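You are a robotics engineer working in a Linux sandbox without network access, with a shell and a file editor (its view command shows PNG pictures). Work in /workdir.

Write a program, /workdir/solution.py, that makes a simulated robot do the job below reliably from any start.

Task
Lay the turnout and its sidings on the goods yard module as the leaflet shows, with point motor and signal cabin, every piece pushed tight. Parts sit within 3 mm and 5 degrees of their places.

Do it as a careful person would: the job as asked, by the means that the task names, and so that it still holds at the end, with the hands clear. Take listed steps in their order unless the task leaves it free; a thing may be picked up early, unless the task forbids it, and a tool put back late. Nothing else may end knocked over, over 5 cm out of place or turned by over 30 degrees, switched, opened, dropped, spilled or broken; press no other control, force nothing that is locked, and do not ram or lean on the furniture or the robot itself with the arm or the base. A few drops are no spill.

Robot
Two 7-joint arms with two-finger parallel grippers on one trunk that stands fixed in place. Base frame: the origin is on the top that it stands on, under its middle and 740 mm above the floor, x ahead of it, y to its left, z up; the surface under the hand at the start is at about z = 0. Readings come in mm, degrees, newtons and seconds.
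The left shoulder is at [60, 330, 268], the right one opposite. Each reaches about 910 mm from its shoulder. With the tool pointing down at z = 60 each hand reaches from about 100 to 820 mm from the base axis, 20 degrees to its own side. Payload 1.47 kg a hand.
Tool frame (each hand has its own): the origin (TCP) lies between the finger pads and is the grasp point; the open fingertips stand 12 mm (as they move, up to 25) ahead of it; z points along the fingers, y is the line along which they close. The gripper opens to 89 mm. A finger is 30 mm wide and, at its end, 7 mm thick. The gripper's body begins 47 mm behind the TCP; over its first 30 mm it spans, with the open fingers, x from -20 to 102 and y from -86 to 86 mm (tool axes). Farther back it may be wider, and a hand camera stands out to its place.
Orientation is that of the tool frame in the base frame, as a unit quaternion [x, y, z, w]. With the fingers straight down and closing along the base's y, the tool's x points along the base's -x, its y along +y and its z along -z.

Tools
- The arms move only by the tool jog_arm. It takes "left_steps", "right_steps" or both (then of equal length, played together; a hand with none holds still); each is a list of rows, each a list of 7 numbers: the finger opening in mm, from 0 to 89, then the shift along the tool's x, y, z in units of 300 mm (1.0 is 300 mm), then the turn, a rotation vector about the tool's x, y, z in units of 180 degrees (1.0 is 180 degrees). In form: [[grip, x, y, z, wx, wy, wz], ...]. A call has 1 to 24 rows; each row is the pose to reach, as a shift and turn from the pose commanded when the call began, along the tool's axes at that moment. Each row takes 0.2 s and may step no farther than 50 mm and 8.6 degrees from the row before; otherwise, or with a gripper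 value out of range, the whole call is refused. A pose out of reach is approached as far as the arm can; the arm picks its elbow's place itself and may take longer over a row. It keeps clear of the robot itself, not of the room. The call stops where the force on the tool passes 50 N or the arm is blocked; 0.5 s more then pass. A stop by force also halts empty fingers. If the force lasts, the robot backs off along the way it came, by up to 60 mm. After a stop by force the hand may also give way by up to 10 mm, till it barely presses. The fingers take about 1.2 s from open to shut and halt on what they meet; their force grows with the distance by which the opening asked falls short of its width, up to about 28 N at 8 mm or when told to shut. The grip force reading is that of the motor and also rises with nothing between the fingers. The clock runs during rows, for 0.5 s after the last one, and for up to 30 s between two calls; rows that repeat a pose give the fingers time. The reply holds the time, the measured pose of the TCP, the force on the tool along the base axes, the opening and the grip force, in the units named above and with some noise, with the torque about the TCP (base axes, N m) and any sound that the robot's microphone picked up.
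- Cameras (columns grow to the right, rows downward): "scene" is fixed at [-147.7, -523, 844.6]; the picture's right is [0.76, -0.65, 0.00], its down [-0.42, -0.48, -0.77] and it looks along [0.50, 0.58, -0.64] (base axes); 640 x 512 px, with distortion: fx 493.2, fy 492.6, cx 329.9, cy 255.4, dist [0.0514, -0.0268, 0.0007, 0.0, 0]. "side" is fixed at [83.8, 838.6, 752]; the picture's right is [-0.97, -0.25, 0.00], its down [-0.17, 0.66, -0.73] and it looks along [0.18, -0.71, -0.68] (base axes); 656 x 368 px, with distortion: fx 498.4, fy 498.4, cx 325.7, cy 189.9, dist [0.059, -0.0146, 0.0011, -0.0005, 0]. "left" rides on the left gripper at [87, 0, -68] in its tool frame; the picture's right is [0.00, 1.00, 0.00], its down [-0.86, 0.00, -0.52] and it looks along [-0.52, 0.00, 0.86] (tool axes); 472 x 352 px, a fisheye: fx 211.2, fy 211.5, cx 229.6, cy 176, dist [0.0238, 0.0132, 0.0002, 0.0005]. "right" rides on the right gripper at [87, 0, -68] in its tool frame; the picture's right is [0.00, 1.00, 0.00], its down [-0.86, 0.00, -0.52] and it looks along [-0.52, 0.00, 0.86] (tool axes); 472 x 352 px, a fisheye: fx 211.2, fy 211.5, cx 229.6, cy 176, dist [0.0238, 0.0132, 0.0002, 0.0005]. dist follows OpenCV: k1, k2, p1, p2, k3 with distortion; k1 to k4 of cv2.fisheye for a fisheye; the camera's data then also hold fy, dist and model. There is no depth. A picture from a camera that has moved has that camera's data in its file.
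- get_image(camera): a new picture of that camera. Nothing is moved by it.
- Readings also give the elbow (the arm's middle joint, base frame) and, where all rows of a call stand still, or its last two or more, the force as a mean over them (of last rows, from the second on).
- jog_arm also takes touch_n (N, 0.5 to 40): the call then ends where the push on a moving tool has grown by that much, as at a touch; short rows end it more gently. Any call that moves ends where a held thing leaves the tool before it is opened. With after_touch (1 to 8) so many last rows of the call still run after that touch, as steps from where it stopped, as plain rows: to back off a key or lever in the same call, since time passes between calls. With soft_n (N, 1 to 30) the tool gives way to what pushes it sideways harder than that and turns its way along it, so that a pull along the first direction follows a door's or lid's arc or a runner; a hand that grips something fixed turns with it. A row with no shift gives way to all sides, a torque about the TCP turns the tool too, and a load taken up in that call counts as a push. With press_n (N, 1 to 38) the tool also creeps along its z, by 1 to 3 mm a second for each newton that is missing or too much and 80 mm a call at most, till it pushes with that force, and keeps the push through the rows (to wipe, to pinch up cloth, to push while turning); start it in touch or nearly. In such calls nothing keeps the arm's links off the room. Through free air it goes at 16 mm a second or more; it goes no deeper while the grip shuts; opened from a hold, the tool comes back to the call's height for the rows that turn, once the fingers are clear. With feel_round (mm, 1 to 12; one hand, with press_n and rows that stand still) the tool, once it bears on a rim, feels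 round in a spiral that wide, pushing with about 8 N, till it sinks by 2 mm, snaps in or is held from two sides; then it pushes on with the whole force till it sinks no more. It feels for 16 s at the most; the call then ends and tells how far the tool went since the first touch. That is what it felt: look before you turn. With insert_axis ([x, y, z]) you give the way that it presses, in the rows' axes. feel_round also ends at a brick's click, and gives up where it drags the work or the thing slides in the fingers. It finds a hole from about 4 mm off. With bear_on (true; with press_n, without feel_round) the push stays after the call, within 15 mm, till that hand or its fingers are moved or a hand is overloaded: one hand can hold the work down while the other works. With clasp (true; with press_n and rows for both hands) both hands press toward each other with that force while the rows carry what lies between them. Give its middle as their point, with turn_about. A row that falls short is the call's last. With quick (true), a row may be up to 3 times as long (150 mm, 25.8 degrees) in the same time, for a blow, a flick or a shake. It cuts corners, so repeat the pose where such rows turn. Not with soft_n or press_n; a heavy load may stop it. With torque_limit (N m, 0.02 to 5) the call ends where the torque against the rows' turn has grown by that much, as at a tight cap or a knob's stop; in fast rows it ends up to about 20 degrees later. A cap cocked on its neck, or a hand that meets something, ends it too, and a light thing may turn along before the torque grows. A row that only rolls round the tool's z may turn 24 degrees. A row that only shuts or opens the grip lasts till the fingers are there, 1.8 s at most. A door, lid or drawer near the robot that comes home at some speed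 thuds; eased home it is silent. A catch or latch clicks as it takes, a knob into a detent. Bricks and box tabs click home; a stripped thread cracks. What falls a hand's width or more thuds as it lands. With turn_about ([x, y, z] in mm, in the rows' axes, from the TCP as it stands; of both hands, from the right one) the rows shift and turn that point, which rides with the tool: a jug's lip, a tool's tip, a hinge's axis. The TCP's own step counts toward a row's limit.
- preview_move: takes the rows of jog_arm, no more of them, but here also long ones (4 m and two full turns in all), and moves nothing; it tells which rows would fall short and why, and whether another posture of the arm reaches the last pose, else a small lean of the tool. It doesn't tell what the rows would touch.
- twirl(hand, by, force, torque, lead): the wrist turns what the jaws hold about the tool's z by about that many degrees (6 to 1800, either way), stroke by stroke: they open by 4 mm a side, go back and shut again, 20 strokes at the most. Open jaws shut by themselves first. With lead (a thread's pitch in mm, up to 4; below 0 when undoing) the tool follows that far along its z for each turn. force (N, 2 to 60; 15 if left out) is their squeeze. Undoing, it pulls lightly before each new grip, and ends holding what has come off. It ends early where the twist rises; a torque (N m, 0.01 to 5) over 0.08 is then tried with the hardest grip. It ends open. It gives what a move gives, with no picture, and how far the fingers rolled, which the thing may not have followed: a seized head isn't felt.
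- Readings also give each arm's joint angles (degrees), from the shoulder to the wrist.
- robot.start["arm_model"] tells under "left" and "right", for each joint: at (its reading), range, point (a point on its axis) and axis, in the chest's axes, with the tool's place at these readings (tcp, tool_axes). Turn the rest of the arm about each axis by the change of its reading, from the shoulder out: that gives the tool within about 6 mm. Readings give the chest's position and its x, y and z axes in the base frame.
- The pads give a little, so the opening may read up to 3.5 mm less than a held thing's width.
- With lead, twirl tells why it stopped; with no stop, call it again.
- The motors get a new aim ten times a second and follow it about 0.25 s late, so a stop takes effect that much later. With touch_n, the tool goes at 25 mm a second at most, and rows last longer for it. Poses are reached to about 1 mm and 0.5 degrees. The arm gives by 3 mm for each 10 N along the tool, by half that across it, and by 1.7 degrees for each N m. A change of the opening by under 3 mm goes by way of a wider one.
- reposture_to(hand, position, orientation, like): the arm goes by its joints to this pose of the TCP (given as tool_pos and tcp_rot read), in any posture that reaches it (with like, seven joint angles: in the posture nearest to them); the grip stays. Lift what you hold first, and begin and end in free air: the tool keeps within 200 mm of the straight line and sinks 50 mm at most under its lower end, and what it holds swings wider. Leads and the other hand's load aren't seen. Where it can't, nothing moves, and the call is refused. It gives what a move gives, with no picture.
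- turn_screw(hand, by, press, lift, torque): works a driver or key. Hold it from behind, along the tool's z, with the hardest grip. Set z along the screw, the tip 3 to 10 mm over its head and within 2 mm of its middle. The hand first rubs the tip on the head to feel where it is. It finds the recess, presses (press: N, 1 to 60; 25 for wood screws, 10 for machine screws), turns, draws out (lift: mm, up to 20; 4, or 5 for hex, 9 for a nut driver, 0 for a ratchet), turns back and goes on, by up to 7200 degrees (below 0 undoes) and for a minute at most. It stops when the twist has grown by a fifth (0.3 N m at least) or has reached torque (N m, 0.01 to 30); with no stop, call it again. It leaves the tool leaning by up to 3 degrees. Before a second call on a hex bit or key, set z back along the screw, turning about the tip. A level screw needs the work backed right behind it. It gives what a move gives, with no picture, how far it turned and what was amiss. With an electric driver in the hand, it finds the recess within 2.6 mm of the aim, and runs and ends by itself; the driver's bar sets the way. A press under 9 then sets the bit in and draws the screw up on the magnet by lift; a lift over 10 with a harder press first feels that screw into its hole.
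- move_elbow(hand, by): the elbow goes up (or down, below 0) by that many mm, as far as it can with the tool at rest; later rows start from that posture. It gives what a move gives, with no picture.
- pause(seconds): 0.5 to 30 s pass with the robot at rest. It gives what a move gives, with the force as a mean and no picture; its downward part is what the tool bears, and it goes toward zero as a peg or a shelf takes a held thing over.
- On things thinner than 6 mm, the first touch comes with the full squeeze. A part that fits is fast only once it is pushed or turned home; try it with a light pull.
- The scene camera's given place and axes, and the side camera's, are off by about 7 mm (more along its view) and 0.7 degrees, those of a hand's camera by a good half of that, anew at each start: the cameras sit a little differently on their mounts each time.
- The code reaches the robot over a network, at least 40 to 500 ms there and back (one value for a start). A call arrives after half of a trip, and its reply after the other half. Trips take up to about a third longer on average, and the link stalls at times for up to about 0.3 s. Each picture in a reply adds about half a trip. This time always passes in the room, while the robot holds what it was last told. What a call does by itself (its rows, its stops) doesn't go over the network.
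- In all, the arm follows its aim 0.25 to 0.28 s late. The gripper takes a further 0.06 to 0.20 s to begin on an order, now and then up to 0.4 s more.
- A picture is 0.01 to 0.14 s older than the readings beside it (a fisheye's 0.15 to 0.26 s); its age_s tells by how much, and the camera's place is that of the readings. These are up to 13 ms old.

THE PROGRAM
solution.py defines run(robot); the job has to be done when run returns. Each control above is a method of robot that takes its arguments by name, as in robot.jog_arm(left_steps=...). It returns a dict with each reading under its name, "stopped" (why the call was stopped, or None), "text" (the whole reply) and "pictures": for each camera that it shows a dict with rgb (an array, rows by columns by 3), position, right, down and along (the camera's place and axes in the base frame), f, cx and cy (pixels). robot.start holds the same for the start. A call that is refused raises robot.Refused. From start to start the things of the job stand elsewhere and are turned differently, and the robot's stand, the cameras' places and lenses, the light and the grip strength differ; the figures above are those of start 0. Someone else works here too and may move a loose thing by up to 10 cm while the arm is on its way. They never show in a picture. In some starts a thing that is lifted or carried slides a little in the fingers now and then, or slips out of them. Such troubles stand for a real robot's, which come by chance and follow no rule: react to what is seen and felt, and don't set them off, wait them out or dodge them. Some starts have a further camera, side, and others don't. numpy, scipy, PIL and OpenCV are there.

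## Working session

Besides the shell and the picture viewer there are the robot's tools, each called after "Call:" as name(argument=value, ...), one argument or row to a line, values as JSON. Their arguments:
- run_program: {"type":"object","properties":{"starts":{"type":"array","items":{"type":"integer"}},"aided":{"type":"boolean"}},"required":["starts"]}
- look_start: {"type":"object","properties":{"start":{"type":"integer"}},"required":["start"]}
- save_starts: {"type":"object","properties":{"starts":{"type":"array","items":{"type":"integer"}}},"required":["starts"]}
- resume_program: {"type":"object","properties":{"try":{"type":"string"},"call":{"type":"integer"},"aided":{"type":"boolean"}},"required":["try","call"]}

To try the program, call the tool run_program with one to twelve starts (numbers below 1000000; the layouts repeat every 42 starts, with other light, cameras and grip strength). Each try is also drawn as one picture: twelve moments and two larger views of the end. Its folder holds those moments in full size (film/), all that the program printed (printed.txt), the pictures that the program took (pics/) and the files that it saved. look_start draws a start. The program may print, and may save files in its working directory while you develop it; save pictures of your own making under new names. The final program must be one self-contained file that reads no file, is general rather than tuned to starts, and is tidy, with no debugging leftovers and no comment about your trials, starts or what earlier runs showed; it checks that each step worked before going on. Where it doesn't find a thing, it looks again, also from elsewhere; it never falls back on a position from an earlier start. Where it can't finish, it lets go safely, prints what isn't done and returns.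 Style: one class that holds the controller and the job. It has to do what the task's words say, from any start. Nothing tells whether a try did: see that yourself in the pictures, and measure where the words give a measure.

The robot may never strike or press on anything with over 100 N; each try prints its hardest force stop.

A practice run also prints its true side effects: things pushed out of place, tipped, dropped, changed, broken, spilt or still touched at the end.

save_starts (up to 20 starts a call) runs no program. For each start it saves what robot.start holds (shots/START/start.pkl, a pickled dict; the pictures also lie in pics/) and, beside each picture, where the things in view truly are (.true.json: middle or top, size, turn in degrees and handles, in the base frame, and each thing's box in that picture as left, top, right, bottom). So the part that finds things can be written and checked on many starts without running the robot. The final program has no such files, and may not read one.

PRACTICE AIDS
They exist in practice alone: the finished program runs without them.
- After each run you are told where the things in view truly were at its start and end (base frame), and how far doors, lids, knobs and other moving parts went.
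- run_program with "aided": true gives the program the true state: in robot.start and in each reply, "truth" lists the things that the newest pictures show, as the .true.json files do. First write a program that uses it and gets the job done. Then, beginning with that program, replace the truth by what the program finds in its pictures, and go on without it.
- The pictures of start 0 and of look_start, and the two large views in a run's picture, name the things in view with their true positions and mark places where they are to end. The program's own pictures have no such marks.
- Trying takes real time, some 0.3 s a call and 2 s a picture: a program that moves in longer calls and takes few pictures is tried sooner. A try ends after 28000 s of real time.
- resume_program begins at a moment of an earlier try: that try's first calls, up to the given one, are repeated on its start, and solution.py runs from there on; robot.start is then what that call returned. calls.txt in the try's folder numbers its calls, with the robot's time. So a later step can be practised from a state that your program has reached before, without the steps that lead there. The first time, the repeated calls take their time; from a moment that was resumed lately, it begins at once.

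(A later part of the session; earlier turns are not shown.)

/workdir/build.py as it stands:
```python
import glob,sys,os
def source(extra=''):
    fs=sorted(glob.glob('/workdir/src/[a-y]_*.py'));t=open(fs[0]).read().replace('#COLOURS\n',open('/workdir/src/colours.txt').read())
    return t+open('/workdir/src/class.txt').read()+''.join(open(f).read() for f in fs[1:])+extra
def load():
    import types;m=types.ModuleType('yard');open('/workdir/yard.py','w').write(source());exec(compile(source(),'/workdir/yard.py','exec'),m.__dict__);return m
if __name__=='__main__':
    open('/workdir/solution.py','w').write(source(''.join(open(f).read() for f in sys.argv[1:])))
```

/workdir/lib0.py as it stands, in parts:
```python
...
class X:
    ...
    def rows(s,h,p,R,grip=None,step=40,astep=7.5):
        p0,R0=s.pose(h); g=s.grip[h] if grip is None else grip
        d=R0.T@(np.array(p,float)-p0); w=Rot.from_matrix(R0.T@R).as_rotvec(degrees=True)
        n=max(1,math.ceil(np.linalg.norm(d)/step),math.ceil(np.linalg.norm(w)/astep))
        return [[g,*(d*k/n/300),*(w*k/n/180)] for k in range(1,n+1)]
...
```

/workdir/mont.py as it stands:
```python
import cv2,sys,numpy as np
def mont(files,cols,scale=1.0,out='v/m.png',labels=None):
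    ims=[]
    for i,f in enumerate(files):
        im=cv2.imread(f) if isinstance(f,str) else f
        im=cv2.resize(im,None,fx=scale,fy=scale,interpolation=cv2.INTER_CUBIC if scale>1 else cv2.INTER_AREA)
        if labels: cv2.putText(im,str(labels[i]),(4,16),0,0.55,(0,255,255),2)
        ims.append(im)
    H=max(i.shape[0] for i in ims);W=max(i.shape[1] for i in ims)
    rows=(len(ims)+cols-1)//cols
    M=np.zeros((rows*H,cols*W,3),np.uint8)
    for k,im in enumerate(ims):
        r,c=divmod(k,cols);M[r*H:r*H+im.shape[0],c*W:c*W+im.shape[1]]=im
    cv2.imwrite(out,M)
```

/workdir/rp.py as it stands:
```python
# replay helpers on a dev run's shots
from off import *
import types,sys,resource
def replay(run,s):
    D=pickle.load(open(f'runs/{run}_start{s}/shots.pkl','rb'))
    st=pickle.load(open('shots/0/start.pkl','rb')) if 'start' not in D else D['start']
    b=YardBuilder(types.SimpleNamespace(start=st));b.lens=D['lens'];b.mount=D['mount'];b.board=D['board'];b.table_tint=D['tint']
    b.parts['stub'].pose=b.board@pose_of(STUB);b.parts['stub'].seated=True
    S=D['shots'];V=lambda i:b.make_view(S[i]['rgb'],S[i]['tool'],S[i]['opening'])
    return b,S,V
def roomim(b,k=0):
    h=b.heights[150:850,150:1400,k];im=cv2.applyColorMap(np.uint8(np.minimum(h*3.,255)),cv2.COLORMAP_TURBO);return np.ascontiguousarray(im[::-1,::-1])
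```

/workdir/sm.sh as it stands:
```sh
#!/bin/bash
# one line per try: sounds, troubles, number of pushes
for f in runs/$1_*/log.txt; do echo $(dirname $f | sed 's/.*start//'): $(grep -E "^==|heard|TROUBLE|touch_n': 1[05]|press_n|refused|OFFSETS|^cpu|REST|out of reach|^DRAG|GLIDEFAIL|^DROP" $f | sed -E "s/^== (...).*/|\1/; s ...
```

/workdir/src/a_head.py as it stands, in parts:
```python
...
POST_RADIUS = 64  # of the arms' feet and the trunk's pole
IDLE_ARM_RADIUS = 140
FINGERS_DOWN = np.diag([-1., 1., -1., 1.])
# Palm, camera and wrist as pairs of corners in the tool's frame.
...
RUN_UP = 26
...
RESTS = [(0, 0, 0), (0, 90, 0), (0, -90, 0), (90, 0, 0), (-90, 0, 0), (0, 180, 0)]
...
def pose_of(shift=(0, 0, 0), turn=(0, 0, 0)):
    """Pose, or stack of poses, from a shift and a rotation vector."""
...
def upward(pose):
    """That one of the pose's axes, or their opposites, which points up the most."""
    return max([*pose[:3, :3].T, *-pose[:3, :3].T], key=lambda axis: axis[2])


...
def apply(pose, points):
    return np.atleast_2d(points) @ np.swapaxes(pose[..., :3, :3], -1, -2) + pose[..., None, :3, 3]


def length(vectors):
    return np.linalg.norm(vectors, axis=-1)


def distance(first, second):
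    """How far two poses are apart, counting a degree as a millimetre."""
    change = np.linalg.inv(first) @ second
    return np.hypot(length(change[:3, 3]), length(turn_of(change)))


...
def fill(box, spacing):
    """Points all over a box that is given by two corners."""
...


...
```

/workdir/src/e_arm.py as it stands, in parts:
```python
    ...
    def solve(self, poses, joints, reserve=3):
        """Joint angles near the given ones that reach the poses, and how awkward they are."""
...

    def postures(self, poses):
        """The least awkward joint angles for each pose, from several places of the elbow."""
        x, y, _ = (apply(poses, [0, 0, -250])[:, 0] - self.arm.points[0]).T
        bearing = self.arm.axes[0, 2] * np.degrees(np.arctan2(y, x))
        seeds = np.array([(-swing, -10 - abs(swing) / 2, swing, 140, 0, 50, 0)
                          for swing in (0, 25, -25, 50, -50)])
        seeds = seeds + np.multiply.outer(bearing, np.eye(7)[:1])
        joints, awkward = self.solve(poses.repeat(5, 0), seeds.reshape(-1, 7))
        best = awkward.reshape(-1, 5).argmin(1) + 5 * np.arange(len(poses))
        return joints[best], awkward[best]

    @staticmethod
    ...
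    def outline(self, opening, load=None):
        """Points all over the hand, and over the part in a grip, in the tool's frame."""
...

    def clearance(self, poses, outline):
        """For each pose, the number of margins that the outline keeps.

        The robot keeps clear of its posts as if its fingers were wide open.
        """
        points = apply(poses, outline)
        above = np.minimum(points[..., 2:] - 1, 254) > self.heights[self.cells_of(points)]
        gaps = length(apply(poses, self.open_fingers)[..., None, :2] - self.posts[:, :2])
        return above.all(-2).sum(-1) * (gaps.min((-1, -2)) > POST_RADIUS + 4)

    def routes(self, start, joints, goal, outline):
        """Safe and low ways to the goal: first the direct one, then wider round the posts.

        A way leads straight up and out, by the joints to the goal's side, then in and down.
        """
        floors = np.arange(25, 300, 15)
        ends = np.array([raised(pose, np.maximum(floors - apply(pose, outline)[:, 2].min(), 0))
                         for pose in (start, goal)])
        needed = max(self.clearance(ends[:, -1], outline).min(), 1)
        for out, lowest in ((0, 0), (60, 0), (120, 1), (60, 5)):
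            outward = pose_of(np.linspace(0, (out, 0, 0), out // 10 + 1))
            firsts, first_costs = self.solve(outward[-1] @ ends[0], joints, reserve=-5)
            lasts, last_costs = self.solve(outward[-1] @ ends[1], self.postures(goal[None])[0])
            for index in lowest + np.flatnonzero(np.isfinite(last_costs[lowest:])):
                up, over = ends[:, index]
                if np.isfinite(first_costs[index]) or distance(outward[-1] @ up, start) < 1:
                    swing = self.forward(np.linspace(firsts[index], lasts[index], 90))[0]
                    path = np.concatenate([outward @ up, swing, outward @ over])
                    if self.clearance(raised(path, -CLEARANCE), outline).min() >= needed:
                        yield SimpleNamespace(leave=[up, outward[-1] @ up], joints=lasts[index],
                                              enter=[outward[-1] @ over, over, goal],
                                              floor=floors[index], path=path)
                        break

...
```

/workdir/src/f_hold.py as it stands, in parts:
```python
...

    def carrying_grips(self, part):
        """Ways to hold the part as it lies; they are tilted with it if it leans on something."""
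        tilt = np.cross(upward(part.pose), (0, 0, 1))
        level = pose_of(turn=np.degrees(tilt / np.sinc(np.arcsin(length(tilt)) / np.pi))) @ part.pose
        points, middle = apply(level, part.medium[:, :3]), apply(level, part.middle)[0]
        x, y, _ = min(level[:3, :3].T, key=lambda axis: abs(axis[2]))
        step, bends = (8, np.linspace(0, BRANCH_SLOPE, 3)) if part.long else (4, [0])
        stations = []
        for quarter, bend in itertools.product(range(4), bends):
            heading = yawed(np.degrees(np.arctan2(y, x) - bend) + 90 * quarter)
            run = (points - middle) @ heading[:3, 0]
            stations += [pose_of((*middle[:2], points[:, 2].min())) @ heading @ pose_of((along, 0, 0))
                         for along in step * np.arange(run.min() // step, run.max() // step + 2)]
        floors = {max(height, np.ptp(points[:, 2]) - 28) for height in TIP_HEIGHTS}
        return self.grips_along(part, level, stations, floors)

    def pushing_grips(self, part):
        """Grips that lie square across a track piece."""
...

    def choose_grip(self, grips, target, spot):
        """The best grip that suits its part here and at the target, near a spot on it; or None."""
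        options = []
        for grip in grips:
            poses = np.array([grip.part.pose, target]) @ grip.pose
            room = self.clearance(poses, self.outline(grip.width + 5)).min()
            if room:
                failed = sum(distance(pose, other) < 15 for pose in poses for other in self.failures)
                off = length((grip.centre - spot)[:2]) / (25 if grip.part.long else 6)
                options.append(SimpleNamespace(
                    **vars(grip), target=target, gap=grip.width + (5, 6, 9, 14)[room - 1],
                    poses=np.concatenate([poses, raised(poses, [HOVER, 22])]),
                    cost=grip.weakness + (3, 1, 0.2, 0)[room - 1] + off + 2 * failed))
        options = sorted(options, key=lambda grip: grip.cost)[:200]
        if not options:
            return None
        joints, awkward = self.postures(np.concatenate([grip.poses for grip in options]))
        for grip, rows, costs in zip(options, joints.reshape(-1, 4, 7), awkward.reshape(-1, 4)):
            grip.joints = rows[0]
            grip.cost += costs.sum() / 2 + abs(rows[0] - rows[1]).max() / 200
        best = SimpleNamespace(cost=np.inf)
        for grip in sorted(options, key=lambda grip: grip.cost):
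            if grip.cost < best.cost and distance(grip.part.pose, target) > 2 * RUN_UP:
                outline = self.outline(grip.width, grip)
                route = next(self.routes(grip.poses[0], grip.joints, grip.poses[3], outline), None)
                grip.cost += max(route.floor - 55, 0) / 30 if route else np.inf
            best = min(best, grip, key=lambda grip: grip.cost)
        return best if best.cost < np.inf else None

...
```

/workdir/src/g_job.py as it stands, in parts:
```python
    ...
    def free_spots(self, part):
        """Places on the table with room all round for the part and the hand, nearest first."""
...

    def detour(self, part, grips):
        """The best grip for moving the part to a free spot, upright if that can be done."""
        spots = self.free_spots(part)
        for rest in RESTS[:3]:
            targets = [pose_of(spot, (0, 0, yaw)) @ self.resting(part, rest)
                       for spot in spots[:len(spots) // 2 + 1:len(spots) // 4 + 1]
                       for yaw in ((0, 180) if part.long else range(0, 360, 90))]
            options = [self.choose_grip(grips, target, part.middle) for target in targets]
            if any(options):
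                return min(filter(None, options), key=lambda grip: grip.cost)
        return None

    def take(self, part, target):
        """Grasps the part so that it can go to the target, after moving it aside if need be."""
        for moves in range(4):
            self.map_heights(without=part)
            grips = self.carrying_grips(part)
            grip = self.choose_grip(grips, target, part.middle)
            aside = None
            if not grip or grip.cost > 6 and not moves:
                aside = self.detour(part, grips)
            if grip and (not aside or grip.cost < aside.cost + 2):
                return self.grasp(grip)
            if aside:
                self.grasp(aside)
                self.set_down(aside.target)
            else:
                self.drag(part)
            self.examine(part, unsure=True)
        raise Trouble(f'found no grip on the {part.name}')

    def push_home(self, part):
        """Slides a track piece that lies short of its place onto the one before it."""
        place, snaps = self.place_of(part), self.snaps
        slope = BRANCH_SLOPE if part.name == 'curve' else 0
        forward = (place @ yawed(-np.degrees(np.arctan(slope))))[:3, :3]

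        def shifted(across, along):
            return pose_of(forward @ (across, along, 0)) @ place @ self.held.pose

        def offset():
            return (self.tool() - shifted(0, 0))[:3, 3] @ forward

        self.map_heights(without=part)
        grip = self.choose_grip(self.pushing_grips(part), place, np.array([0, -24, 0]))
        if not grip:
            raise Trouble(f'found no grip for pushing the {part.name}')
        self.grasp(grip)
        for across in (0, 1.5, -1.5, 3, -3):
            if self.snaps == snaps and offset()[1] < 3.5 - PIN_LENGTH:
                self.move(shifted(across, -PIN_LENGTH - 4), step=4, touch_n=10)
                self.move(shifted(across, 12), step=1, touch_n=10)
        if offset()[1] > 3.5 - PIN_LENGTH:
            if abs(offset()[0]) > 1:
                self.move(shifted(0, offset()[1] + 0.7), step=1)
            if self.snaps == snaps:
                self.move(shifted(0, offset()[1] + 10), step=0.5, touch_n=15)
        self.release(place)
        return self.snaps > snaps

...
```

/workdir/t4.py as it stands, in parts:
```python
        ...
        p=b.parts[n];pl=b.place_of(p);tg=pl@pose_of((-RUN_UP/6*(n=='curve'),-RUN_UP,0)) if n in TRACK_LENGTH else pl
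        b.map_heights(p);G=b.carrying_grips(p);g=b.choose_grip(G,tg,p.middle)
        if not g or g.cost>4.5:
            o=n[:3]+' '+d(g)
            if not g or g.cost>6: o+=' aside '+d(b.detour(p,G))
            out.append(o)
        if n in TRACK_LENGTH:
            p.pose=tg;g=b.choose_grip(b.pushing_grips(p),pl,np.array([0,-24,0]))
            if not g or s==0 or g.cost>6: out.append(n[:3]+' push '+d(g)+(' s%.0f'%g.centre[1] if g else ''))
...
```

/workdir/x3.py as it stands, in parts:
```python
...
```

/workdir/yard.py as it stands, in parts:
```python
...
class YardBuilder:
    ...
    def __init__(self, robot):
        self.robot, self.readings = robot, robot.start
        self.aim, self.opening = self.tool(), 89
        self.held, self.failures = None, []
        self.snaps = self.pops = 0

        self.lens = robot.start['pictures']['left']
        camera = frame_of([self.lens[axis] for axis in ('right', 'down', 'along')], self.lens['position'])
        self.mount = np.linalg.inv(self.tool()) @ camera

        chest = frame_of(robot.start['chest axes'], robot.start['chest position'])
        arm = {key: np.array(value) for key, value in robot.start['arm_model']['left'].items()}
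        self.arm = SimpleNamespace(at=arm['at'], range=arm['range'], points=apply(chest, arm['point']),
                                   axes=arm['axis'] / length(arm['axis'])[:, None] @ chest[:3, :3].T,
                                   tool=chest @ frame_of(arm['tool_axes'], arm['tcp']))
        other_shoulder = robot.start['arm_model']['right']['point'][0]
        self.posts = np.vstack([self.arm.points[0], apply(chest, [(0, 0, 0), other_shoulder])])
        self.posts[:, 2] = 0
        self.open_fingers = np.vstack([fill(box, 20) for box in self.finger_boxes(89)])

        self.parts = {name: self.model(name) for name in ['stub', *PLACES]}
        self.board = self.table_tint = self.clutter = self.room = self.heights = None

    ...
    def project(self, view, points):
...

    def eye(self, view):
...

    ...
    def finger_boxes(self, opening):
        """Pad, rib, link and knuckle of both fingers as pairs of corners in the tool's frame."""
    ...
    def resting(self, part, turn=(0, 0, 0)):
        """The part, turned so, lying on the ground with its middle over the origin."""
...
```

```bash
cd /workdir; python - <<'E'
def sub(p,*pairs):
    t=open(p).read()
    for a,b in pairs:
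        assert t.count(a)==1,(p,a,t.count(a)); t=t.replace(a,b)
    open(p,'w').write(t)
sub('src/class.txt',("        self.open_fingers = np.vstack([fill(box, 20) for box in self.finger_boxes(89)])\n",""))
sub('src/a_head.py',("IDLE_ARM_RADIUS = 140\n","POST_BERTH = 82  # nearer to a post than this, the robot may decline to move\nIDLE_ARM_RADIUS = 140\n"))
sub('src/e_arm.py',
('''    def postures(self, poses):
        """The least awkward joint angles for each pose, from several places of the elbow."""
''','''    def all_postures(self, poses):
        """Joint angles for each pose from several places of the elbow, the least awkward first."""
'''),
('''        best = awkward.reshape(-1, 5).argmin(1) + 5 * np.arange(len(poses))
        return joints[best], awkward[best]
''','''        order = awkward.reshape(-1, 5).argsort(1) + 5 * np.arange(len(poses))[:, None]
        return joints[order], awkward[order]

    def postures(self, poses):
        joints, awkward = self.all_postures(poses)
        return joints[:, 0], awkward[:, 0]
'''),
('''        """For each pose, the number of margins that the outline keeps.

        The robot keeps clear of its posts as if its fingers were wide open.
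        """
''','''        """For each pose, the number of margins that the outline keeps."""
'''),
('''        gaps = length(apply(poses, self.open_fingers)[..., None, :2] - self.posts[:, :2])
        return above.all(-2).sum(-1) * (gaps.min((-1, -2)) > POST_RADIUS + 4)
''','''        return above.all(-2).sum(-1)
'''),
('''        for out, lowest in ((0, 0), (60, 0), (120, 1), (60, 5)):
''','''        (best, *others), awkward = (rows[0] for rows in self.all_postures(goal[None]))
        others = [other for other, cost in zip(others, awkward[1:])
                  if cost < awkward[0] + 2 and abs(other - best).max() > 90]
        bows = ((0, 0), (60, 0), (120, 1), (60, 5))
        for (out, lowest), posture in itertools.product(bows, [best, *others[:1]]):
'''),
("self.solve(outward[-1] @ ends[1], self.postures(goal[None])[0])","self.solve(outward[-1] @ ends[1], posture)"),
)
sub('src/f_hold.py',
('''    def carrying_grips(self, part):
        """Ways to hold the part as it lies; they are tilted with it if it leans on something."""
        tilt = np.cross(upward(part.pose), (0, 0, 1))
        level = pose_of(turn=np.degrees(tilt / np.sinc(np.arcsin(length(tilt)) / np.pi))) @ part.pose
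''','''    def carrying_grips(self, part, pose):
        """Ways to hold the part as it lies; they are tilted with it if it leans on something."""
        tilt = np.cross(upward(pose), (0, 0, 1))
        level = pose_of(turn=np.degrees(tilt / np.sinc(np.arcsin(length(tilt)) / np.pi))) @ pose
'''),
('''    def choose_grip(self, grips, target, spot):
        """The best grip that suits its part here and at the target, near a spot on it; or None."""
''','''    def choose_grip(self, grips, source, target, spot):
        """The best grip that suits its part in both poses, near a spot on it; or None."""
'''),
('''            poses = np.array([grip.part.pose, target]) @ grip.pose
            room = self.clearance(poses, self.outline(grip.width + 5)).min()
            if room:
''','''            poses, outline = np.array([source, target]) @ grip.pose, self.outline(grip.width + 5)
            room = self.clearance(poses, outline).min()
            if room:
                berth = length(apply(poses, outline)[..., None, :2] - self.posts[:, :2]).min()
                cramped = (3, 1, 0.2, 0)[room - 1] + max(POST_BERTH - berth, 0) / 3
'''),
("cost=grip.weakness + (3, 1, 0.2, 0)[room - 1] + off + 2 * failed))","cost=grip.weakness + cramped + off + 2 * failed))"),
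("distance(grip.part.pose, target) > 2 * RUN_UP","distance(source, target) > 2 * RUN_UP"),
)
sub('src/g_job.py',
('''    def detour(self, part, grips):
        """The best grip for moving the part to a free spot, upright if that can be done."""
        spots = self.free_spots(part)
        for rest in RESTS[:3]:
            targets = [pose_of(spot, (0, 0, yaw)) @ self.resting(part, rest)
                       for spot in spots[:len(spots) // 2 + 1:len(spots) // 4 + 1]
                       for yaw in ((0, 180) if part.long else range(0, 360, 90))]
            options = [self.choose_grip(grips, target, part.middle) for target in targets]
            if any(options):
                return min(filter(None, options), key=lambda grip: grip.cost)
        return None
''','''    def detour(self, part, grips, target):
        """The best grip for a way to the target by a free spot, upright there if that can be done."""
        spots, best = self.free_spots(part), None
        for lying in (self.resting(part, rest) for rest in RESTS[:3]):
            stops = [pose_of(spot, (0, 0, yaw)) @ lying for spot in spots[::len(spots) // 4 + 1]
                     for yaw in ((0, 180) if part.long else range(0, 360, 90))]
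            options = [self.choose_grip(grips, part.pose, stop, part.middle) for stop in stops]
            later_grips = self.carrying_grips(part, lying)
            for grip in sorted(filter(None, options), key=lambda grip: grip.cost):
                if not best or grip.cost + 2 < best.cost:
                    later = self.choose_grip(later_grips, grip.target, target, part.middle)
                    grip.cost += later.cost if later else 20
                    best = min(best or grip, grip, key=lambda grip: grip.cost)
            if best:
                break
        return best
'''),
('''            grips = self.carrying_grips(part)
            grip = self.choose_grip(grips, target, part.middle)
''','''            grips = self.carrying_grips(part, part.pose)
            grip = self.choose_grip(grips, part.pose, target, part.middle)
'''),
("aside = self.detour(part, grips)","aside = self.detour(part, grips, target)"),
("grip.cost < aside.cost + 2","grip.cost < aside.cost"),
("self.choose_grip(self.pushing_grips(part), place, np.array([0, -24, 0]))","self.choose_grip(self.pushing_grips(part), part.pose, place, np.array([0, -24, 0]))"),
)
E
sed -i 's/G=b.carrying_grips(p);g=b.choose_grip(G,tg,p.middle)/G=b.carrying_grips(p,p.pose);g=b.choose_grip(G,p.pose,tg,p.middle)/; s/b.detour(p,G)/b.detour(p,G,tg)/; s/b.pushing_grips(p),pl,/b.pushing_grips(p),p.pose,pl,/' t4.py
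export OMP_NUM_THREADS=1; (timeout 560 python mock.py 23 0 14 22 25 > /tmp/a.txt 2>&1 &  timeout 560 python mock.py 18 11 2 15 8 > /tmp/b.txt 2>&1; wait); cat /tmp/a.txt /tmp/b.txt | cut -c1-300
```

```text
23 | 127s rows 164 cost 7.4 | aside fee 7.2 | aside poi 7.4
0 | 109s rows 123 cost 7.4 | aside sig 4.1
14 | 51s rows 129 cost 5.2 | REACH release [485. 278.  96.] [[ 48.   4. -24. 148.  90. -10. -69.]]
22 | 91s rows 196 cost 10.7 | aside poi 10.7
25 | 82s rows 183 cost 6.2 | aside poi 6.2
18 | 61s rows 140 cost 5.3
11 | 113s rows 161 cost 7.3 | aside poi 7.3
2 | 55s rows 162 cost 7.6 | STEP 52 0.3
15 | 72s rows 196 cost 5.8 | aside poi 5.8
8 | 53s rows 160 cost 6.1
```

```bash
cd /workdir; sed -i 's/swing, outward @ over\])/swing, outward[::-1] @ over])/' src/e_arm.py; grep -n "outward\[::-1\]" src/e_arm.py; python build.py dev.py x3.py
```

```text
117:                    path = np.concatenate([outward @ up, swing, outward[::-1] @ over])
```

Call:
run_program(
  starts=[23,0,13,18],
)

```text
start 23: the program ran to its end; ended at 770 s after 238 calls; force stops 0; side effects: none; picture: runs/030_start23/film.png
truly, at the start (base frame, mm): feeder track section middle [164.0, 341.0, 10.0], turned 26.0 degrees; turnout section middle [328.0, 287.0, 9.0], turned 10.0 degrees; level crossing section middle [244.0, 171.0, 9.0], turned 2.0 degrees; red buffer stop middle [249.0, -19.0, 13.0], turned 15.0 degrees; curved track section middle [339.0, 48.0, 9.0], turned -10.0 degrees; concrete buffer stop middle [316.0, -82.0, 14.0], turned -33.0 degrees; point motor middle [192.0, 240.0, 9.0], turned 177.0 degrees; signal cabin middle [183.0, 39.0, 23.0], turned 104.0 degrees; oil bottle middle [437.0, 536.0, 36.0], turned -90.0 degrees; swab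 tube middle [437.0, 591.0, 43.0], turned -90.0 degrees; rail cleaner bottle middle [437.0, 652.0, 48.0], turned -90.0 degrees; goods yard leaflet middle [642.0, 64.0, 133.0], turned -83.0 degrees; grey cleaning caddy middle [187.0, 615.0, 12.0], turned -90.0 degrees; pier footing middle [365.0, -212.0, 11.0], turned -91.0 degrees; stone abutment middle [250.0, -214.0, 31.0], turned 94.0 degrees; red polishing cloth middle [478.0, 821.0, 21.0]
truly, at the end (base frame, mm): feeder track section middle [254.0, 325.0, 11.0], turned -128.0 degrees; turnout section middle [328.0, 287.0, 9.0], turned 10.0 degrees; level crossing section middle [244.0, 171.0, 9.0], turned 2.0 degrees; red buffer stop middle [249.0, -19.0, 13.0], turned 15.0 degrees; curved track section middle [339.0, 48.0, 9.0], turned -10.0 degrees; concrete buffer stop middle [316.0, -82.0, 14.0], turned -33.0 degrees; point motor middle [192.0, 240.0, 9.0], turned 177.0 degrees; signal cabin middle [183.0, 39.0, 23.0], turned 104.0 degrees; oil bottle middle [437.0, 536.0, 36.0], turned -90.0 degrees; goods yard leaflet middle [642.0, 64.0, 133.0], turned -83.0 degrees; swab tube middle [437.0, 591.0, 43.0], turned -90.0 degrees; grey cleaning caddy middle [187.0, 615.0, 12.0], turned -90.0 degrees; track deck middle [242.0, -457.0, 8.0], turned -90.0 degrees; girder span middle [297.0, -393.0, 8.0], turned -92.0 degrees
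Looking again: found no way to the feeder.
Looking again: dropped the feeder.
Looking again: found no grip on the feeder.
Looking again: found no grip on the feeder.
Looking again: found no grip on the feeder.
Looking again: found no grip on the feeder.
Looking again: found no grip on the feeder.
Giving up: the feeder could not be fitted.
Not done: feeder, turnout, level crossing, red buffer stop, curve, concrete buffer stop, point motor, signal cabin.

start 0: the program ran to its end; ended at 713 s after 234 calls; force stops 0; side effects: none; picture: runs/030_start0/film.png
truly, at the start (base frame, mm): feeder track section middle [220.0, 350.0, 10.0], turned 13.0 degrees; turnout section middle [342.0, 245.0, 9.0], turned -4.0 degrees; level crossing section middle [212.0, 241.0, 9.0], turned -29.0 degrees; red buffer stop middle [279.0, 68.0, 13.0], turned -21.0 degrees; curved track section middle [357.0, 11.0, 9.0], turned 10.0 degrees; concrete buffer stop middle [321.0, -154.0, 14.0], turned 13.0 degrees; point motor middle [169.0, 41.0, 9.0], turned 175.0 degrees; signal cabin middle [157.0, 371.0, 23.0], turned -145.0 degrees; oil bottle middle [437.0, 536.0, 36.0], turned -90.0 degrees; viaduct leaflet middle [684.0, -457.0, 133.0], turned -90.0 degrees; swab tube middle [437.0, 591.0, 43.0], turned -90.0 degrees; rail cleaner bottle middle [437.0, 652.0, 48.0], turned -90.0 degrees; pier footing middle [365.0, -337.0, 11.0], turned -93.0 degrees; pier footing middle [365.0, -274.0, 11.0], turned -91.0 degrees; pier cap middle [365.0, -399.0, 9.0], turned -87.0 degrees; pier footing middle [365.0, -213.0, 11.0], turned -91.0 degrees
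truly, at the end (base frame, mm): feeder track section middle [309.0, 382.0, 11.0], turned -164.0 degrees; turnout section middle [331.0, 244.0, 9.0], turned 10.0 degrees; level crossing section middle [212.0, 241.0, 9.0], turned -29.0 degrees; red buffer stop middle [279.0, 68.0, 13.0], turned -21.0 degrees; curved track section middle [357.0, 11.0, 9.0], turned 10.0 degrees; concrete buffer stop middle [321.0, -154.0, 14.0], turned 13.0 degrees; point motor middle [169.0, 41.0, 9.0], turned 175.0 degrees; signal cabin middle [157.0, 371.0, 23.0], turned -145.0 degrees; goods yard leaflet middle [659.0, 104.0, 133.0], turned -92.0 degrees; oil bottle middle [437.0, 536.0, 36.0], turned -90.0 degrees; pier footing middle [365.0, -213.0, 11.0], turned -91.0 degrees; stone abutment middle [250.0, -214.0, 31.0], turned 94.0 degrees; swab tube middle [437.0, 591.0, 43.0], turned -90.0 degrees; track deck middle [242.0, -457.0, 8.0], turned -90.0 degrees; girder span middle [297.0, -394.0, 8.0], turned -93.0 degrees
Looking again: dropped the feeder.
Looking again: found no grip on the feeder.
Looking again: the fingers did not get down to the feeder.
Looking again: found no grip on the feeder.
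Looking again: found no grip on the feeder.
Looking again: found no grip on the feeder.
Looking again: found no grip on the feeder.
Giving up: the feeder could not be fitted.
Not done: feeder, turnout, level crossing, red buffer stop, curve, concrete buffer stop, point motor, signal cabin.

start 13: the program ran to its end; ended at 1354 s after 508 calls; force stops 0; side effects: none; picture: runs/030_start13/film.png
truly, at the start (base frame, mm): feeder track section middle [253.0, 511.0, 10.0], turned -3.0 degrees; turnout section middle [329.0, 477.0, 9.0], turned -7.0 degrees; level crossing section middle [213.0, 351.0, 9.0], turned -20.0 degrees; red buffer stop middle [244.0, 207.0, 13.0], turned 30.0 degrees; curved track section middle [344.0, 184.0, 9.0], turned 3.0 degrees; concrete buffer stop middle [246.0, 136.0, 14.0], turned -9.0 degrees; point motor middle [142.0, 553.0, 9.0], turned -62.0 degrees; signal cabin middle [184.0, 201.0, 23.0], turned -93.0 degrees; pier footing middle [365.0, -12.0, 11.0], turned -91.0 degrees; stone abutment middle [250.0, -14.0, 31.0], turned 94.0 degrees; pier footing middle [365.0, -74.0, 11.0], turned -91.0 degrees; girder span middle [297.0, -65.0, 8.0], turned -92.0 degrees; pier footing middle [365.0, -136.0, 11.0], turned -93.0 degrees; pier cap middle [365.0, -199.0, 9.0], turned -87.0 degrees; girder span middle [297.0, -193.0, 8.0], turned -92.0 degrees; goods yard leaflet middle [668.0, 330.0, 133.0], turned -92.0 degrees
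truly, at the end (base frame, mm): feeder track section middle [473.0, 495.0, 22.0], turned 3.0 degrees; turnout section middle [468.0, 344.0, 21.0], turned 3.0 degrees; level crossing section middle [490.0, 198.0, 21.0], turned 3.0 degrees; red buffer stop middle [319.0, 188.0, 23.0], turned 47.0 degrees; curved track section middle [344.0, 184.0, 9.0], turned 3.0 degrees; concrete buffer stop middle [246.0, 136.0, 14.0], turned -9.0 degrees; point motor middle [142.0, 553.0, 9.0], turned -62.0 degrees; signal cabin middle [184.0, 201.0, 23.0], turned -93.0 degrees; goods yard leaflet middle [668.0, 330.0, 133.0], turned -92.0 degrees; oil bottle middle [437.0, 736.0, 36.0], turned -90.0 degrees; swab tube middle [437.0, 791.0, 43.0], turned -90.0 degrees; rail cleaner bottle middle [437.0, 852.0, 48.0], turned -90.0 degrees
Looking again: dropped the feeder.
Looking again: dropped the turnout.
Looking again: dropped the level crossing.
Looking again: dropped the red buffer stop.
Looking again: the red buffer stop is not where it was.
Looking again: the red buffer stop slipped out of the fingers.
Looking again: found no grip on the red buffer stop.
Looking again: found no grip on the red buffer stop.
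Looking again: found no grip on the red buffer stop.
Looking again: found no grip on the red buffer stop.
Giving up: the red buffer stop could not be fitted.
Not done: red buffer stop, curve, concrete buffer stop, point motor, signal cabin, a joint that popped open.

start 18: the program crashed; ended at 314 s after 169 calls; force stops 0; side effects: none; picture: runs/030_start18/film.png
truly, at the start (base frame, mm): feeder track section middle [192.0, 317.0, 10.0], turned -7.0 degrees; turnout section middle [330.0, 336.0, 9.0], turned 6.0 degrees; level crossing section middle [206.0, 195.0, 9.0], turned 10.0 degrees; red buffer stop middle [245.0, 66.0, 13.0], turned 40.0 degrees; curved track section middle [350.0, 25.0, 9.0], turned 0.0 degrees; concrete buffer stop middle [299.0, -115.0, 14.0], turned 31.0 degrees; point motor middle [332.0, 155.0, 9.0], turned 4.0 degrees; signal cabin middle [137.0, 64.0, 23.0], turned -105.0 degrees; oil bottle middle [437.0, 536.0, 36.0], turned -90.0 degrees; swab tube middle [437.0, 591.0, 43.0], turned -90.0 degrees; rail cleaner bottle middle [437.0, 652.0, 48.0], turned -90.0 degrees; goods yard leaflet middle [653.0, 203.0, 133.0], turned -95.0 degrees; pier footing middle [365.0, -213.0, 11.0], turned -91.0 degrees; grey cleaning caddy middle [187.0, 615.0, 12.0], turned -90.0 degrees; stone abutment middle [250.0, -214.0, 31.0], turned 94.0 degrees; pier footing middle [365.0, -274.0, 11.0], turned -91.0 degrees
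truly, at the end (base frame, mm): feeder track section middle [267.0, 241.0, 9.0], turned -166.0 degrees; turnout section middle [330.0, 336.0, 9.0], turned 6.0 degrees; level crossing section middle [206.0, 195.0, 9.0], turned 10.0 degrees; red buffer stop middle [245.0, 66.0, 13.0], turned 40.0 degrees; curved track section middle [350.0, 25.0, 9.0], turned 0.0 degrees; concrete buffer stop middle [299.0, -115.0, 14.0], turned 31.0 degrees; point motor middle [332.0, 155.0, 9.0], turned 4.0 degrees; signal cabin middle [137.0, 64.0, 23.0], turned -105.0 degrees; goods yard leaflet middle [653.0, 203.0, 133.0], turned -95.0 degrees; oil bottle middle [437.0, 536.0, 36.0], turned -90.0 degrees; stone abutment middle [250.0, -214.0, 31.0], turned 94.0 degrees; pier footing middle [365.0, -213.0, 11.0], turned -91.0 degrees; track deck middle [242.0, -457.0, 8.0], turned -90.0 degrees; girder span middle [297.0, -394.0, 8.0], turned -93.0 degrees; swab tube middle [437.0, 591.0, 43.0], turned -90.0 degrees
Looking again: the fingers did not get down to the feeder.
Looking again: the fingers did not get down to the feeder.
Looking again: dropped the feeder.
Looking again: found no way to the feeder.
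Traceback (most recent call last):
  File "solution.py", line 1376, in run
    try: b.run()
         ~~~~~^^
  File "solution.py", line 1282, in run
    self.build()
    ~~~~~~~~~~^^
  File "solution.py", line 1274, in build
    self.persist(part)
    ~~~~~~~~~~~~^^^^^^
  File "solution.py", line 1235, in persist
    self.find_parts(self.survey(attempt))
    ~~~~~~~~~~~~~~~^^^^^^^^^^^^^^^^^^^^^^
  File "solution.py", line 1323, in find_parts
    super().find_parts(*a, **k); s.say('FOUND board', s.board[:2, 3], turn_of(s.board)[2].round(2), *[s.brief(p) for p in s.parts.values() if not p.seated])
    ~~~~~~~~~~~~~~~~~~^^^^^^^^^
  File "solution.py", line 606, in find_parts
    self.find_perch(part, views, plan[::2, ::2])
    ~~~~~~~~~~~~~~~^^^^^^^^^^^^^^^^^^^^^^^^^^^^^
  File "solution.py", line 614, in find_perch
    fit = max((self.search(part, views, cells, cells[:, :2] // 30 @ (1000, 1), self.resting(part, rest))
  File "solution.py", line 614, in <genexpr>
    fit = max((self.search(part, views, cells, cells[:, :2] // 30 @ (1000, 1), self.resting(part, rest))
               ~~~~~~~~~~~^^^^^^^^^^^^^^^^^^^^^^^^^^^^^^^^^^^^^^^^^^^^^^^^^^^^^^^^^^^^^^^^^^^^^^^^^^^^^^
  File "solution.py", line 556, in search
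    ranks = length(cells[:, None] - [self.eye(view) for view in views]).argsort(1).argsort(1)
                   ~~~~~~~~~~~~~~~^~~~~~~~~~~~~~~~~~~~~~~~~~~~~~~~~~~~
ValueError: operands could not be broadcast together with shapes (52,1,3) (0,)
```

```bash
cd /workdir; ./sm.sh 030; for s in 23 18; do echo "--- $s"; grep -E "^GRASP|^DROP|^DRAG|^REST|TROUBLE|out of reach|\?\?|^FOUND|heard|stopped" runs/030_start$s/log.txt | sed -E 's/ +/ /g; s/F \[[^]]*\]//; s/left hand out of reach, approached as far as the arm can//' | cut -c1-170 | head -24; done
```

```text
0: |fee DROP T(dropped the feeder) |fee R[0.09, 0.06, 0.99]T DRAG T(found no grip on the feeder) |fee R[0.07, -0.02, 1.0]T DRAG FEEL r T(fingers did not get down to ) |fee R[-0.08, -0.02, 1.0]T DRAG T(found no grip on the feeder) |fee R[-0.24, 0.04, 0.97]T DRAG T(found no grip on the feeder) |fee R[-0.05, 0.01, 1.0]T DRAG T(found no grip on the feeder) |fee R[-0.11, -0.01, 0.99]T DRAG T(found no grip on the feeder) cpu 840 427
13: |fee DROP T(dropped the feeder) |fee r s |tur DROP T(dropped the turnout) |tur r DRAG FEEL r s |lev DROP T(dropped the level crossing) |lev r s |red DROP T(dropped the red buffer stop) |red R[-0.07, -0.17, 0.98]T DRAG FEEL R[-1.0, 0.02, -0.02]F T(red buffer stop is not where) |red R[0.01, -0.02, 1.0]T pop T(red buffer stop slipped out ) |red R[-0.0, 0.0, 1.0]T DRAG T(found no grip on the red buf) |red R[0.01, 0.0, 1.0]T DRAG T(found no grip on the red buf) |red R[0.0, 0.0, 1.0]T DRAG T(found no grip on the red buf) |red R[0.0, 0.0, 1.0]T DRAG T(found no grip on the red buf) cpu 816 502
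18: |fee REACH T(fingers did not get down to ) |fee r REACH T(fingers did not get down to ) |fee r DROP T(dropped the feeder) |fee R[-0.98, -0.15, -0.1]F T(found no way to the feeder) cpu 194 428
23: |fee REF REACH T(found no way to the feeder) |fee r DROP T(dropped the feeder) |fee R[-0.19, 0.05, 0.98]T DRAG T(found no grip on the feeder) |fee R[-0.15, 0.05, 0.99]T DRAG T(found no grip on the feeder) |fee R[-0.26, 0.13, 0.96]T DRAG T(found no grip on the feeder) |fee R[0.01, -0.15, 0.99]T DRAG T(found no grip on the feeder) |fee R[-0.08, 0.01, 1.0]T DRAG T(found no grip on the feeder) cpu 564 421
--- 23
FOUND board [440. 167.6] 0.02 fee(164.2 340.1 25.0) tur(328.1 287.6 10.4) lev(244.2 171.0 0.8) red(249.8 -18.1 15.6) cur(338.8 49.0 -9.7) con(316.6 -82.7 -30.8) poi(192.2
GRASP fee(163.9 340.7 25.9) yaw -64 lean 60 w22.0 o36.0 cost7.3 [ -0. -34.8 12.6] to [455.9 382.2]
 ?? [171. 325. 88.] it found no way there; nothing moved
 jog 111 [174.0, 324.8, 107.8] [ 2.6 -0.5 19.7] [-25 -18 71 160 -7 82 157]  o 35.6 [": row 1 (row 1: the arm would meet the robot's body; short by 19.0 mm and 0.0 degrees
TROUBLE found no way to the feeder
FOUND board [440. 167.6] 0.02 fee(164.5 340.5 25.8) tur(327.8 288.0 10.2) lev(244.1 171.4 1.8) red(249.3 -18.2 15.5) cur(338.2 47.7 -9.6) con(316.8 -82.9 -31.9) poi(191.8
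REST [0.0, 0.0, 1.0] [165.4 337.5 7.8] False
GRASP fee(163.9 340.4 26.0) yaw 116 lean -30 w22.0 o36.0 cost8.2 [ 0. -58. 11.2] to [455.9 382.2]
DROP feeder [314.1 339.5 37.3]
TROUBLE dropped the feeder
FOUND board [440. 167.6] 0.02 fee(343.3 246.7 1.3) tur(328.3 288.2 10.4) lev(243.6 171.4 1.3) red(249.7 -18.2 15.4) cur(339.6 48.5 -9.5) con(317.1 -83.3 -32.9) poi(192.0 
REST [-0.19, 0.05, 0.98] [351.5 240.7 8.6] True
DRAG fee(351.9 237.4 -167.0)
TROUBLE found no grip on the feeder
FOUND board [440. 167.6] 0.02 fee(341.8 276.7 -168.7) tur(328.1 286.9 10.4) lev(244.0 171.3 1.3) red(249.6 -18.0 15.4) cur(338.9 49.6 -9.8) con(316.8 -82.1 -30.9) poi(191
REST [-0.15, 0.05, 0.99] [344.8 269.8 6.9] True
DRAG fee(345.4 266.4 -167.1)
TROUBLE found no grip on the feeder
FOUND board [440. 167.6] 0.02 fee(331.6 238.6 -0.7) tur(327.8 287.8 10.7) lev(244.2 171.2 2.3) red(249.7 -18.5 15.9) cur(338.7 49.3 -9.5) con(316.8 -82.6 -31.3) poi(192.0
REST [-0.26, 0.13, 0.96] [352.3 240.3 9.2] True
DRAG fee(352.7 237.3 -164.4)
TROUBLE found no grip on the feeder
FOUND board [440. 167.6] 0.02 fee(337.2 271.8 1.5) tur(328.7 287.2 10.3) lev(244.3 171.4 1.8) red(249.6 -17.9 15.1) cur(339.7 50.4 -9.7) con(316.7 -83.1 -31.9) poi(191.7 
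REST [0.01, -0.15, 0.99] [339.2 231. 4.7] True
--- 18
FOUND board [440. 167.5] 0.0 fee(192.2 316.9 -7.3) tur(330.1 335.6 6.0) lev(205.3 195.1 8.9) red(245.6 66.3 38.9) cur(351.0 27.5 0.3) con(299.2 -115.5 30.6) poi(331.6 155
GRASP fee(192.0 316.0 -7.5) yaw -97 lean 45 w22.0 o36.0 cost5.3 [ 0. -33.5 12.7] to [455.9 382. ]
 jog 83 {'touch_n': 4} [190.1, 302.6, 62.0] [-0.1 -0.7 31. ] [ 28 -23 35 174 -16 62 152]  o 35.6 [": row 5 (row 5: the arm would meet the robot's body; short by 5.0 mm an
TROUBLE the fingers did not get down to the feeder
FOUND board [440. 167.5] 0.0 fee(192.0 316.9 -6.6) tur(330.0 336.9 6.0) lev(205.8 194.8 9.4) red(245.5 66.2 39.4) cur(351.4 24.4 0.5) con(299.2 -115.8 31.5) poi(332.1 155
REST [0.0, 0.0, 1.0] [191.8 312.8 7.8] False
GRASP fee(192.1 316.0 -7.3) yaw 83 lean 45 w22.0 o36.0 cost5.3 [ 0. -30.3 12.7] to [455.9 382. ]
 jog 147 {'touch_n': 4} [192.1, 322.9, 65.6] [-0.7 0.2 34.6] [ -14 -25 -35 174 15 63 -151]  o 36.5 [": row 3 (row 3: the arm would meet the robot's body; short by 3.0 mm 
TROUBLE the fingers did not get down to the feeder
FOUND board [440. 167.5] 0.0 fee(192.4 316.0 -7.6) tur(330.8 337.2 6.2) lev(205.8 194.6 7.6) red(245.4 66.7 38.7) cur(351.4 26.2 0.6) con(299.0 -115.3 31.1) poi(331.8 155
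REST [0.0, 0.0, 1.0] [191.9 312.9 7.8] False
GRASP fee(192.2 316.2 -7.3) yaw -97 lean 60 w22.0 o36.0 cost5.6 [ -0. -31.7 12.6] to [455.9 382. ]
DROP feeder [313.3 242.1 44.5]
TROUBLE dropped the feeder
FOUND board [440. 167.5] 0.0 fee(273.1 241.0 -165.9) tur(330.0 337.2 6.0) lev(205.2 194.2 8.8) red(245.3 66.3 39.0) cur(350.7 26.2 0.3) con(299.2 -115.2 31.6) poi(331.8 1
REST [-0.98, -0.15, -0.1] [274.9 238.5 5.4] False
GRASP fee(276.1 242.0 -110.4) yaw 103 lean -6 w17.0 o31.0 cost23.4 [ -5.7 -34. 8.4] to [223.2 404.7]
TROUBLE found no way to the feeder
```

```bash
cd /workdir; cat t13.py t11.py
```

```text
from rp import *
from mont import mont
# crops around the part in the last close views of each try
ims=[]
for a in sys.argv[1:]:
    run,s,x,y,R=a.split(':');b,S,V=replay(run,int(s));P=np.array([float(x),float(y),10]);R=float(R)
    last=range(max(0,len(S)-12),len(S));sc=[]
    for i in last:
        v=types.SimpleNamespace(tool=S[i]['tool']);c=b.project(v,P);sc.append((length(c-(230,130))/100+length(b.eye(v)-P)/100,i,c,length(b.eye(v)-P)))
    for _,i,c,d in sorted(sc,key=lambda q:q[0])[:2]:
        K=200/(R*211/d);M=np.array([[K,0,200-K*c[0]],[0,K,200-K*c[1]]]);ims.append(cv2.warpAffine(S[i]['rgb'][...,::-1],M,(400,400),flags=cv2.INTER_CUBIC))
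mont(ims,4,1)
from rp import *
from mont import mont
run,s,name=sys.argv[1],int(sys.argv[2]),sys.argv[3];ids=list(map(int,sys.argv[4:]))
b,S,V=replay(run,s);name=[n for n in PLACES if n.startswith(name)][0];p=b.parts[name];ims=[];im2=[]
for i in ids:
    v=V(i);pose=S[min(ids[-1]+0,len(S)-1)]['poses'][name];c=b.project(v,apply(pose,p.middle))[0];R=110 if p.long else 50;K=400/(2*R)
    M=np.array([[K,0,200-K*c[0]],[0,K,200-K*c[1]]]);im=cv2.warpAffine(S[i]['rgb'][...,::-1],M,(400,400),flags=cv2.INTER_CUBIC);ims.append(im.copy())
    pt=b.visible(p,p.medium,pose,v);px=(b.project(v,apply(pose,pt[:,:3]))-c)*K+200
    for (x,y),m in zip(px.astype(int),pt[:,6].astype(int)): cv2.circle(im,(x,y),1,[int(q) for q in np.random.default_rng(m).integers(60,255,3)],-1)
    im2.append(im)
mont(ims+im2,len(ids),1)
```

```bash
cd /workdir; export OMP_NUM_THREADS=1; cat rp.py t7.py; cat > t17.py <<'E'
from rp import *
from mont import mont
# crops around a point in the best views among a range of shots: run:s:x:y:R:from:to
ims=[]
for a in sys.argv[1:]:
    run,s,x,y,R,i0,i1=a.split(':');b,S,V=replay(run,int(s));P=np.array([float(x),float(y),10]);R=float(R);sc=[]
    for i in range(len(S))[int(i0):int(i1) or None]:
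        v=types.SimpleNamespace(tool=S[i]['tool']);c=b.project(v,P);sc.append((length(c-(230,130))/100+length(b.eye(v)-P)/100,i,c,length(b.eye(v)-P)))
    for _,i,c,d in sorted(sc,key=lambda q:q[0])[:2]:
        K=170/(R*211/d);M=np.array([[K,0,170-K*c[0]],[0,K,170-K*c[1]]]);im=cv2.warpAffine(S[i]['rgb'][...,::-1],M,(340,340),flags=cv2.INTER_CUBIC);cv2.putText(im,f'{s}:{i}',(5,20),0,.6,(0,0,255),2);ims.append(im)
mont(ims,4,1)
E
python t17.py 030:23:254:325:70:-18:0 030:0:309:382:70:-18:0 030:18:267:241:70:-9:0 030:13:319:188:70:-18:0
```

```text
# replay helpers on a dev run's shots
from off import *
import types,sys,resource
def replay(run,s):
    D=pickle.load(open(f'runs/{run}_start{s}/shots.pkl','rb'))
    st=pickle.load(open('shots/0/start.pkl','rb')) if 'start' not in D else D['start']
    b=YardBuilder(types.SimpleNamespace(start=st));b.lens=D['lens'];b.mount=D['mount'];b.board=D['board'];b.table_tint=D['tint']
    b.parts['stub'].pose=b.board@pose_of(STUB);b.parts['stub'].seated=True
    S=D['shots'];V=lambda i:b.make_view(S[i]['rgb'],S[i]['tool'],S[i]['opening'])
    return b,S,V
def roomim(b,k=0):
    h=b.heights[150:850,150:1400,k];im=cv2.applyColorMap(np.uint8(np.minimum(h*3.,255)),cv2.COLORMAP_TURBO);return np.ascontiguousarray(im[::-1,::-1])
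from rp import *
from lay import things
import glob,re
for d in sys.argv[1:]:
    run,s=d.split(':');s=int(s);b,S,V=replay(run,s);T=truths(b,things(s));t=time.time()
    vs=[V(i) for i in range(len(S)) if i<8 and S[i]['tool'][2,3]>175 and not S[i]['tag']][:7]
    b.find_parts(vs);out=[]
    for n in T:
        p=b.parts[n]
        if p.pose is None: out.append(n+' NONE');continue
        d=np.linalg.inv(T[n])@p.pose;e=length(apply(d,p.middle)[0]-p.middle);a=length(turn_of(d))
        if e>2.5 or a>4: out.append('%s %.0fmm %.0fdeg'%(n[:3],e,a))
    print(s,len(vs),len(T),'%.0fs %.0fMB'%(time.time()-t,resource.getrusage(0).ru_maxrss/1e3),' | '.join(out),flush=True)
```

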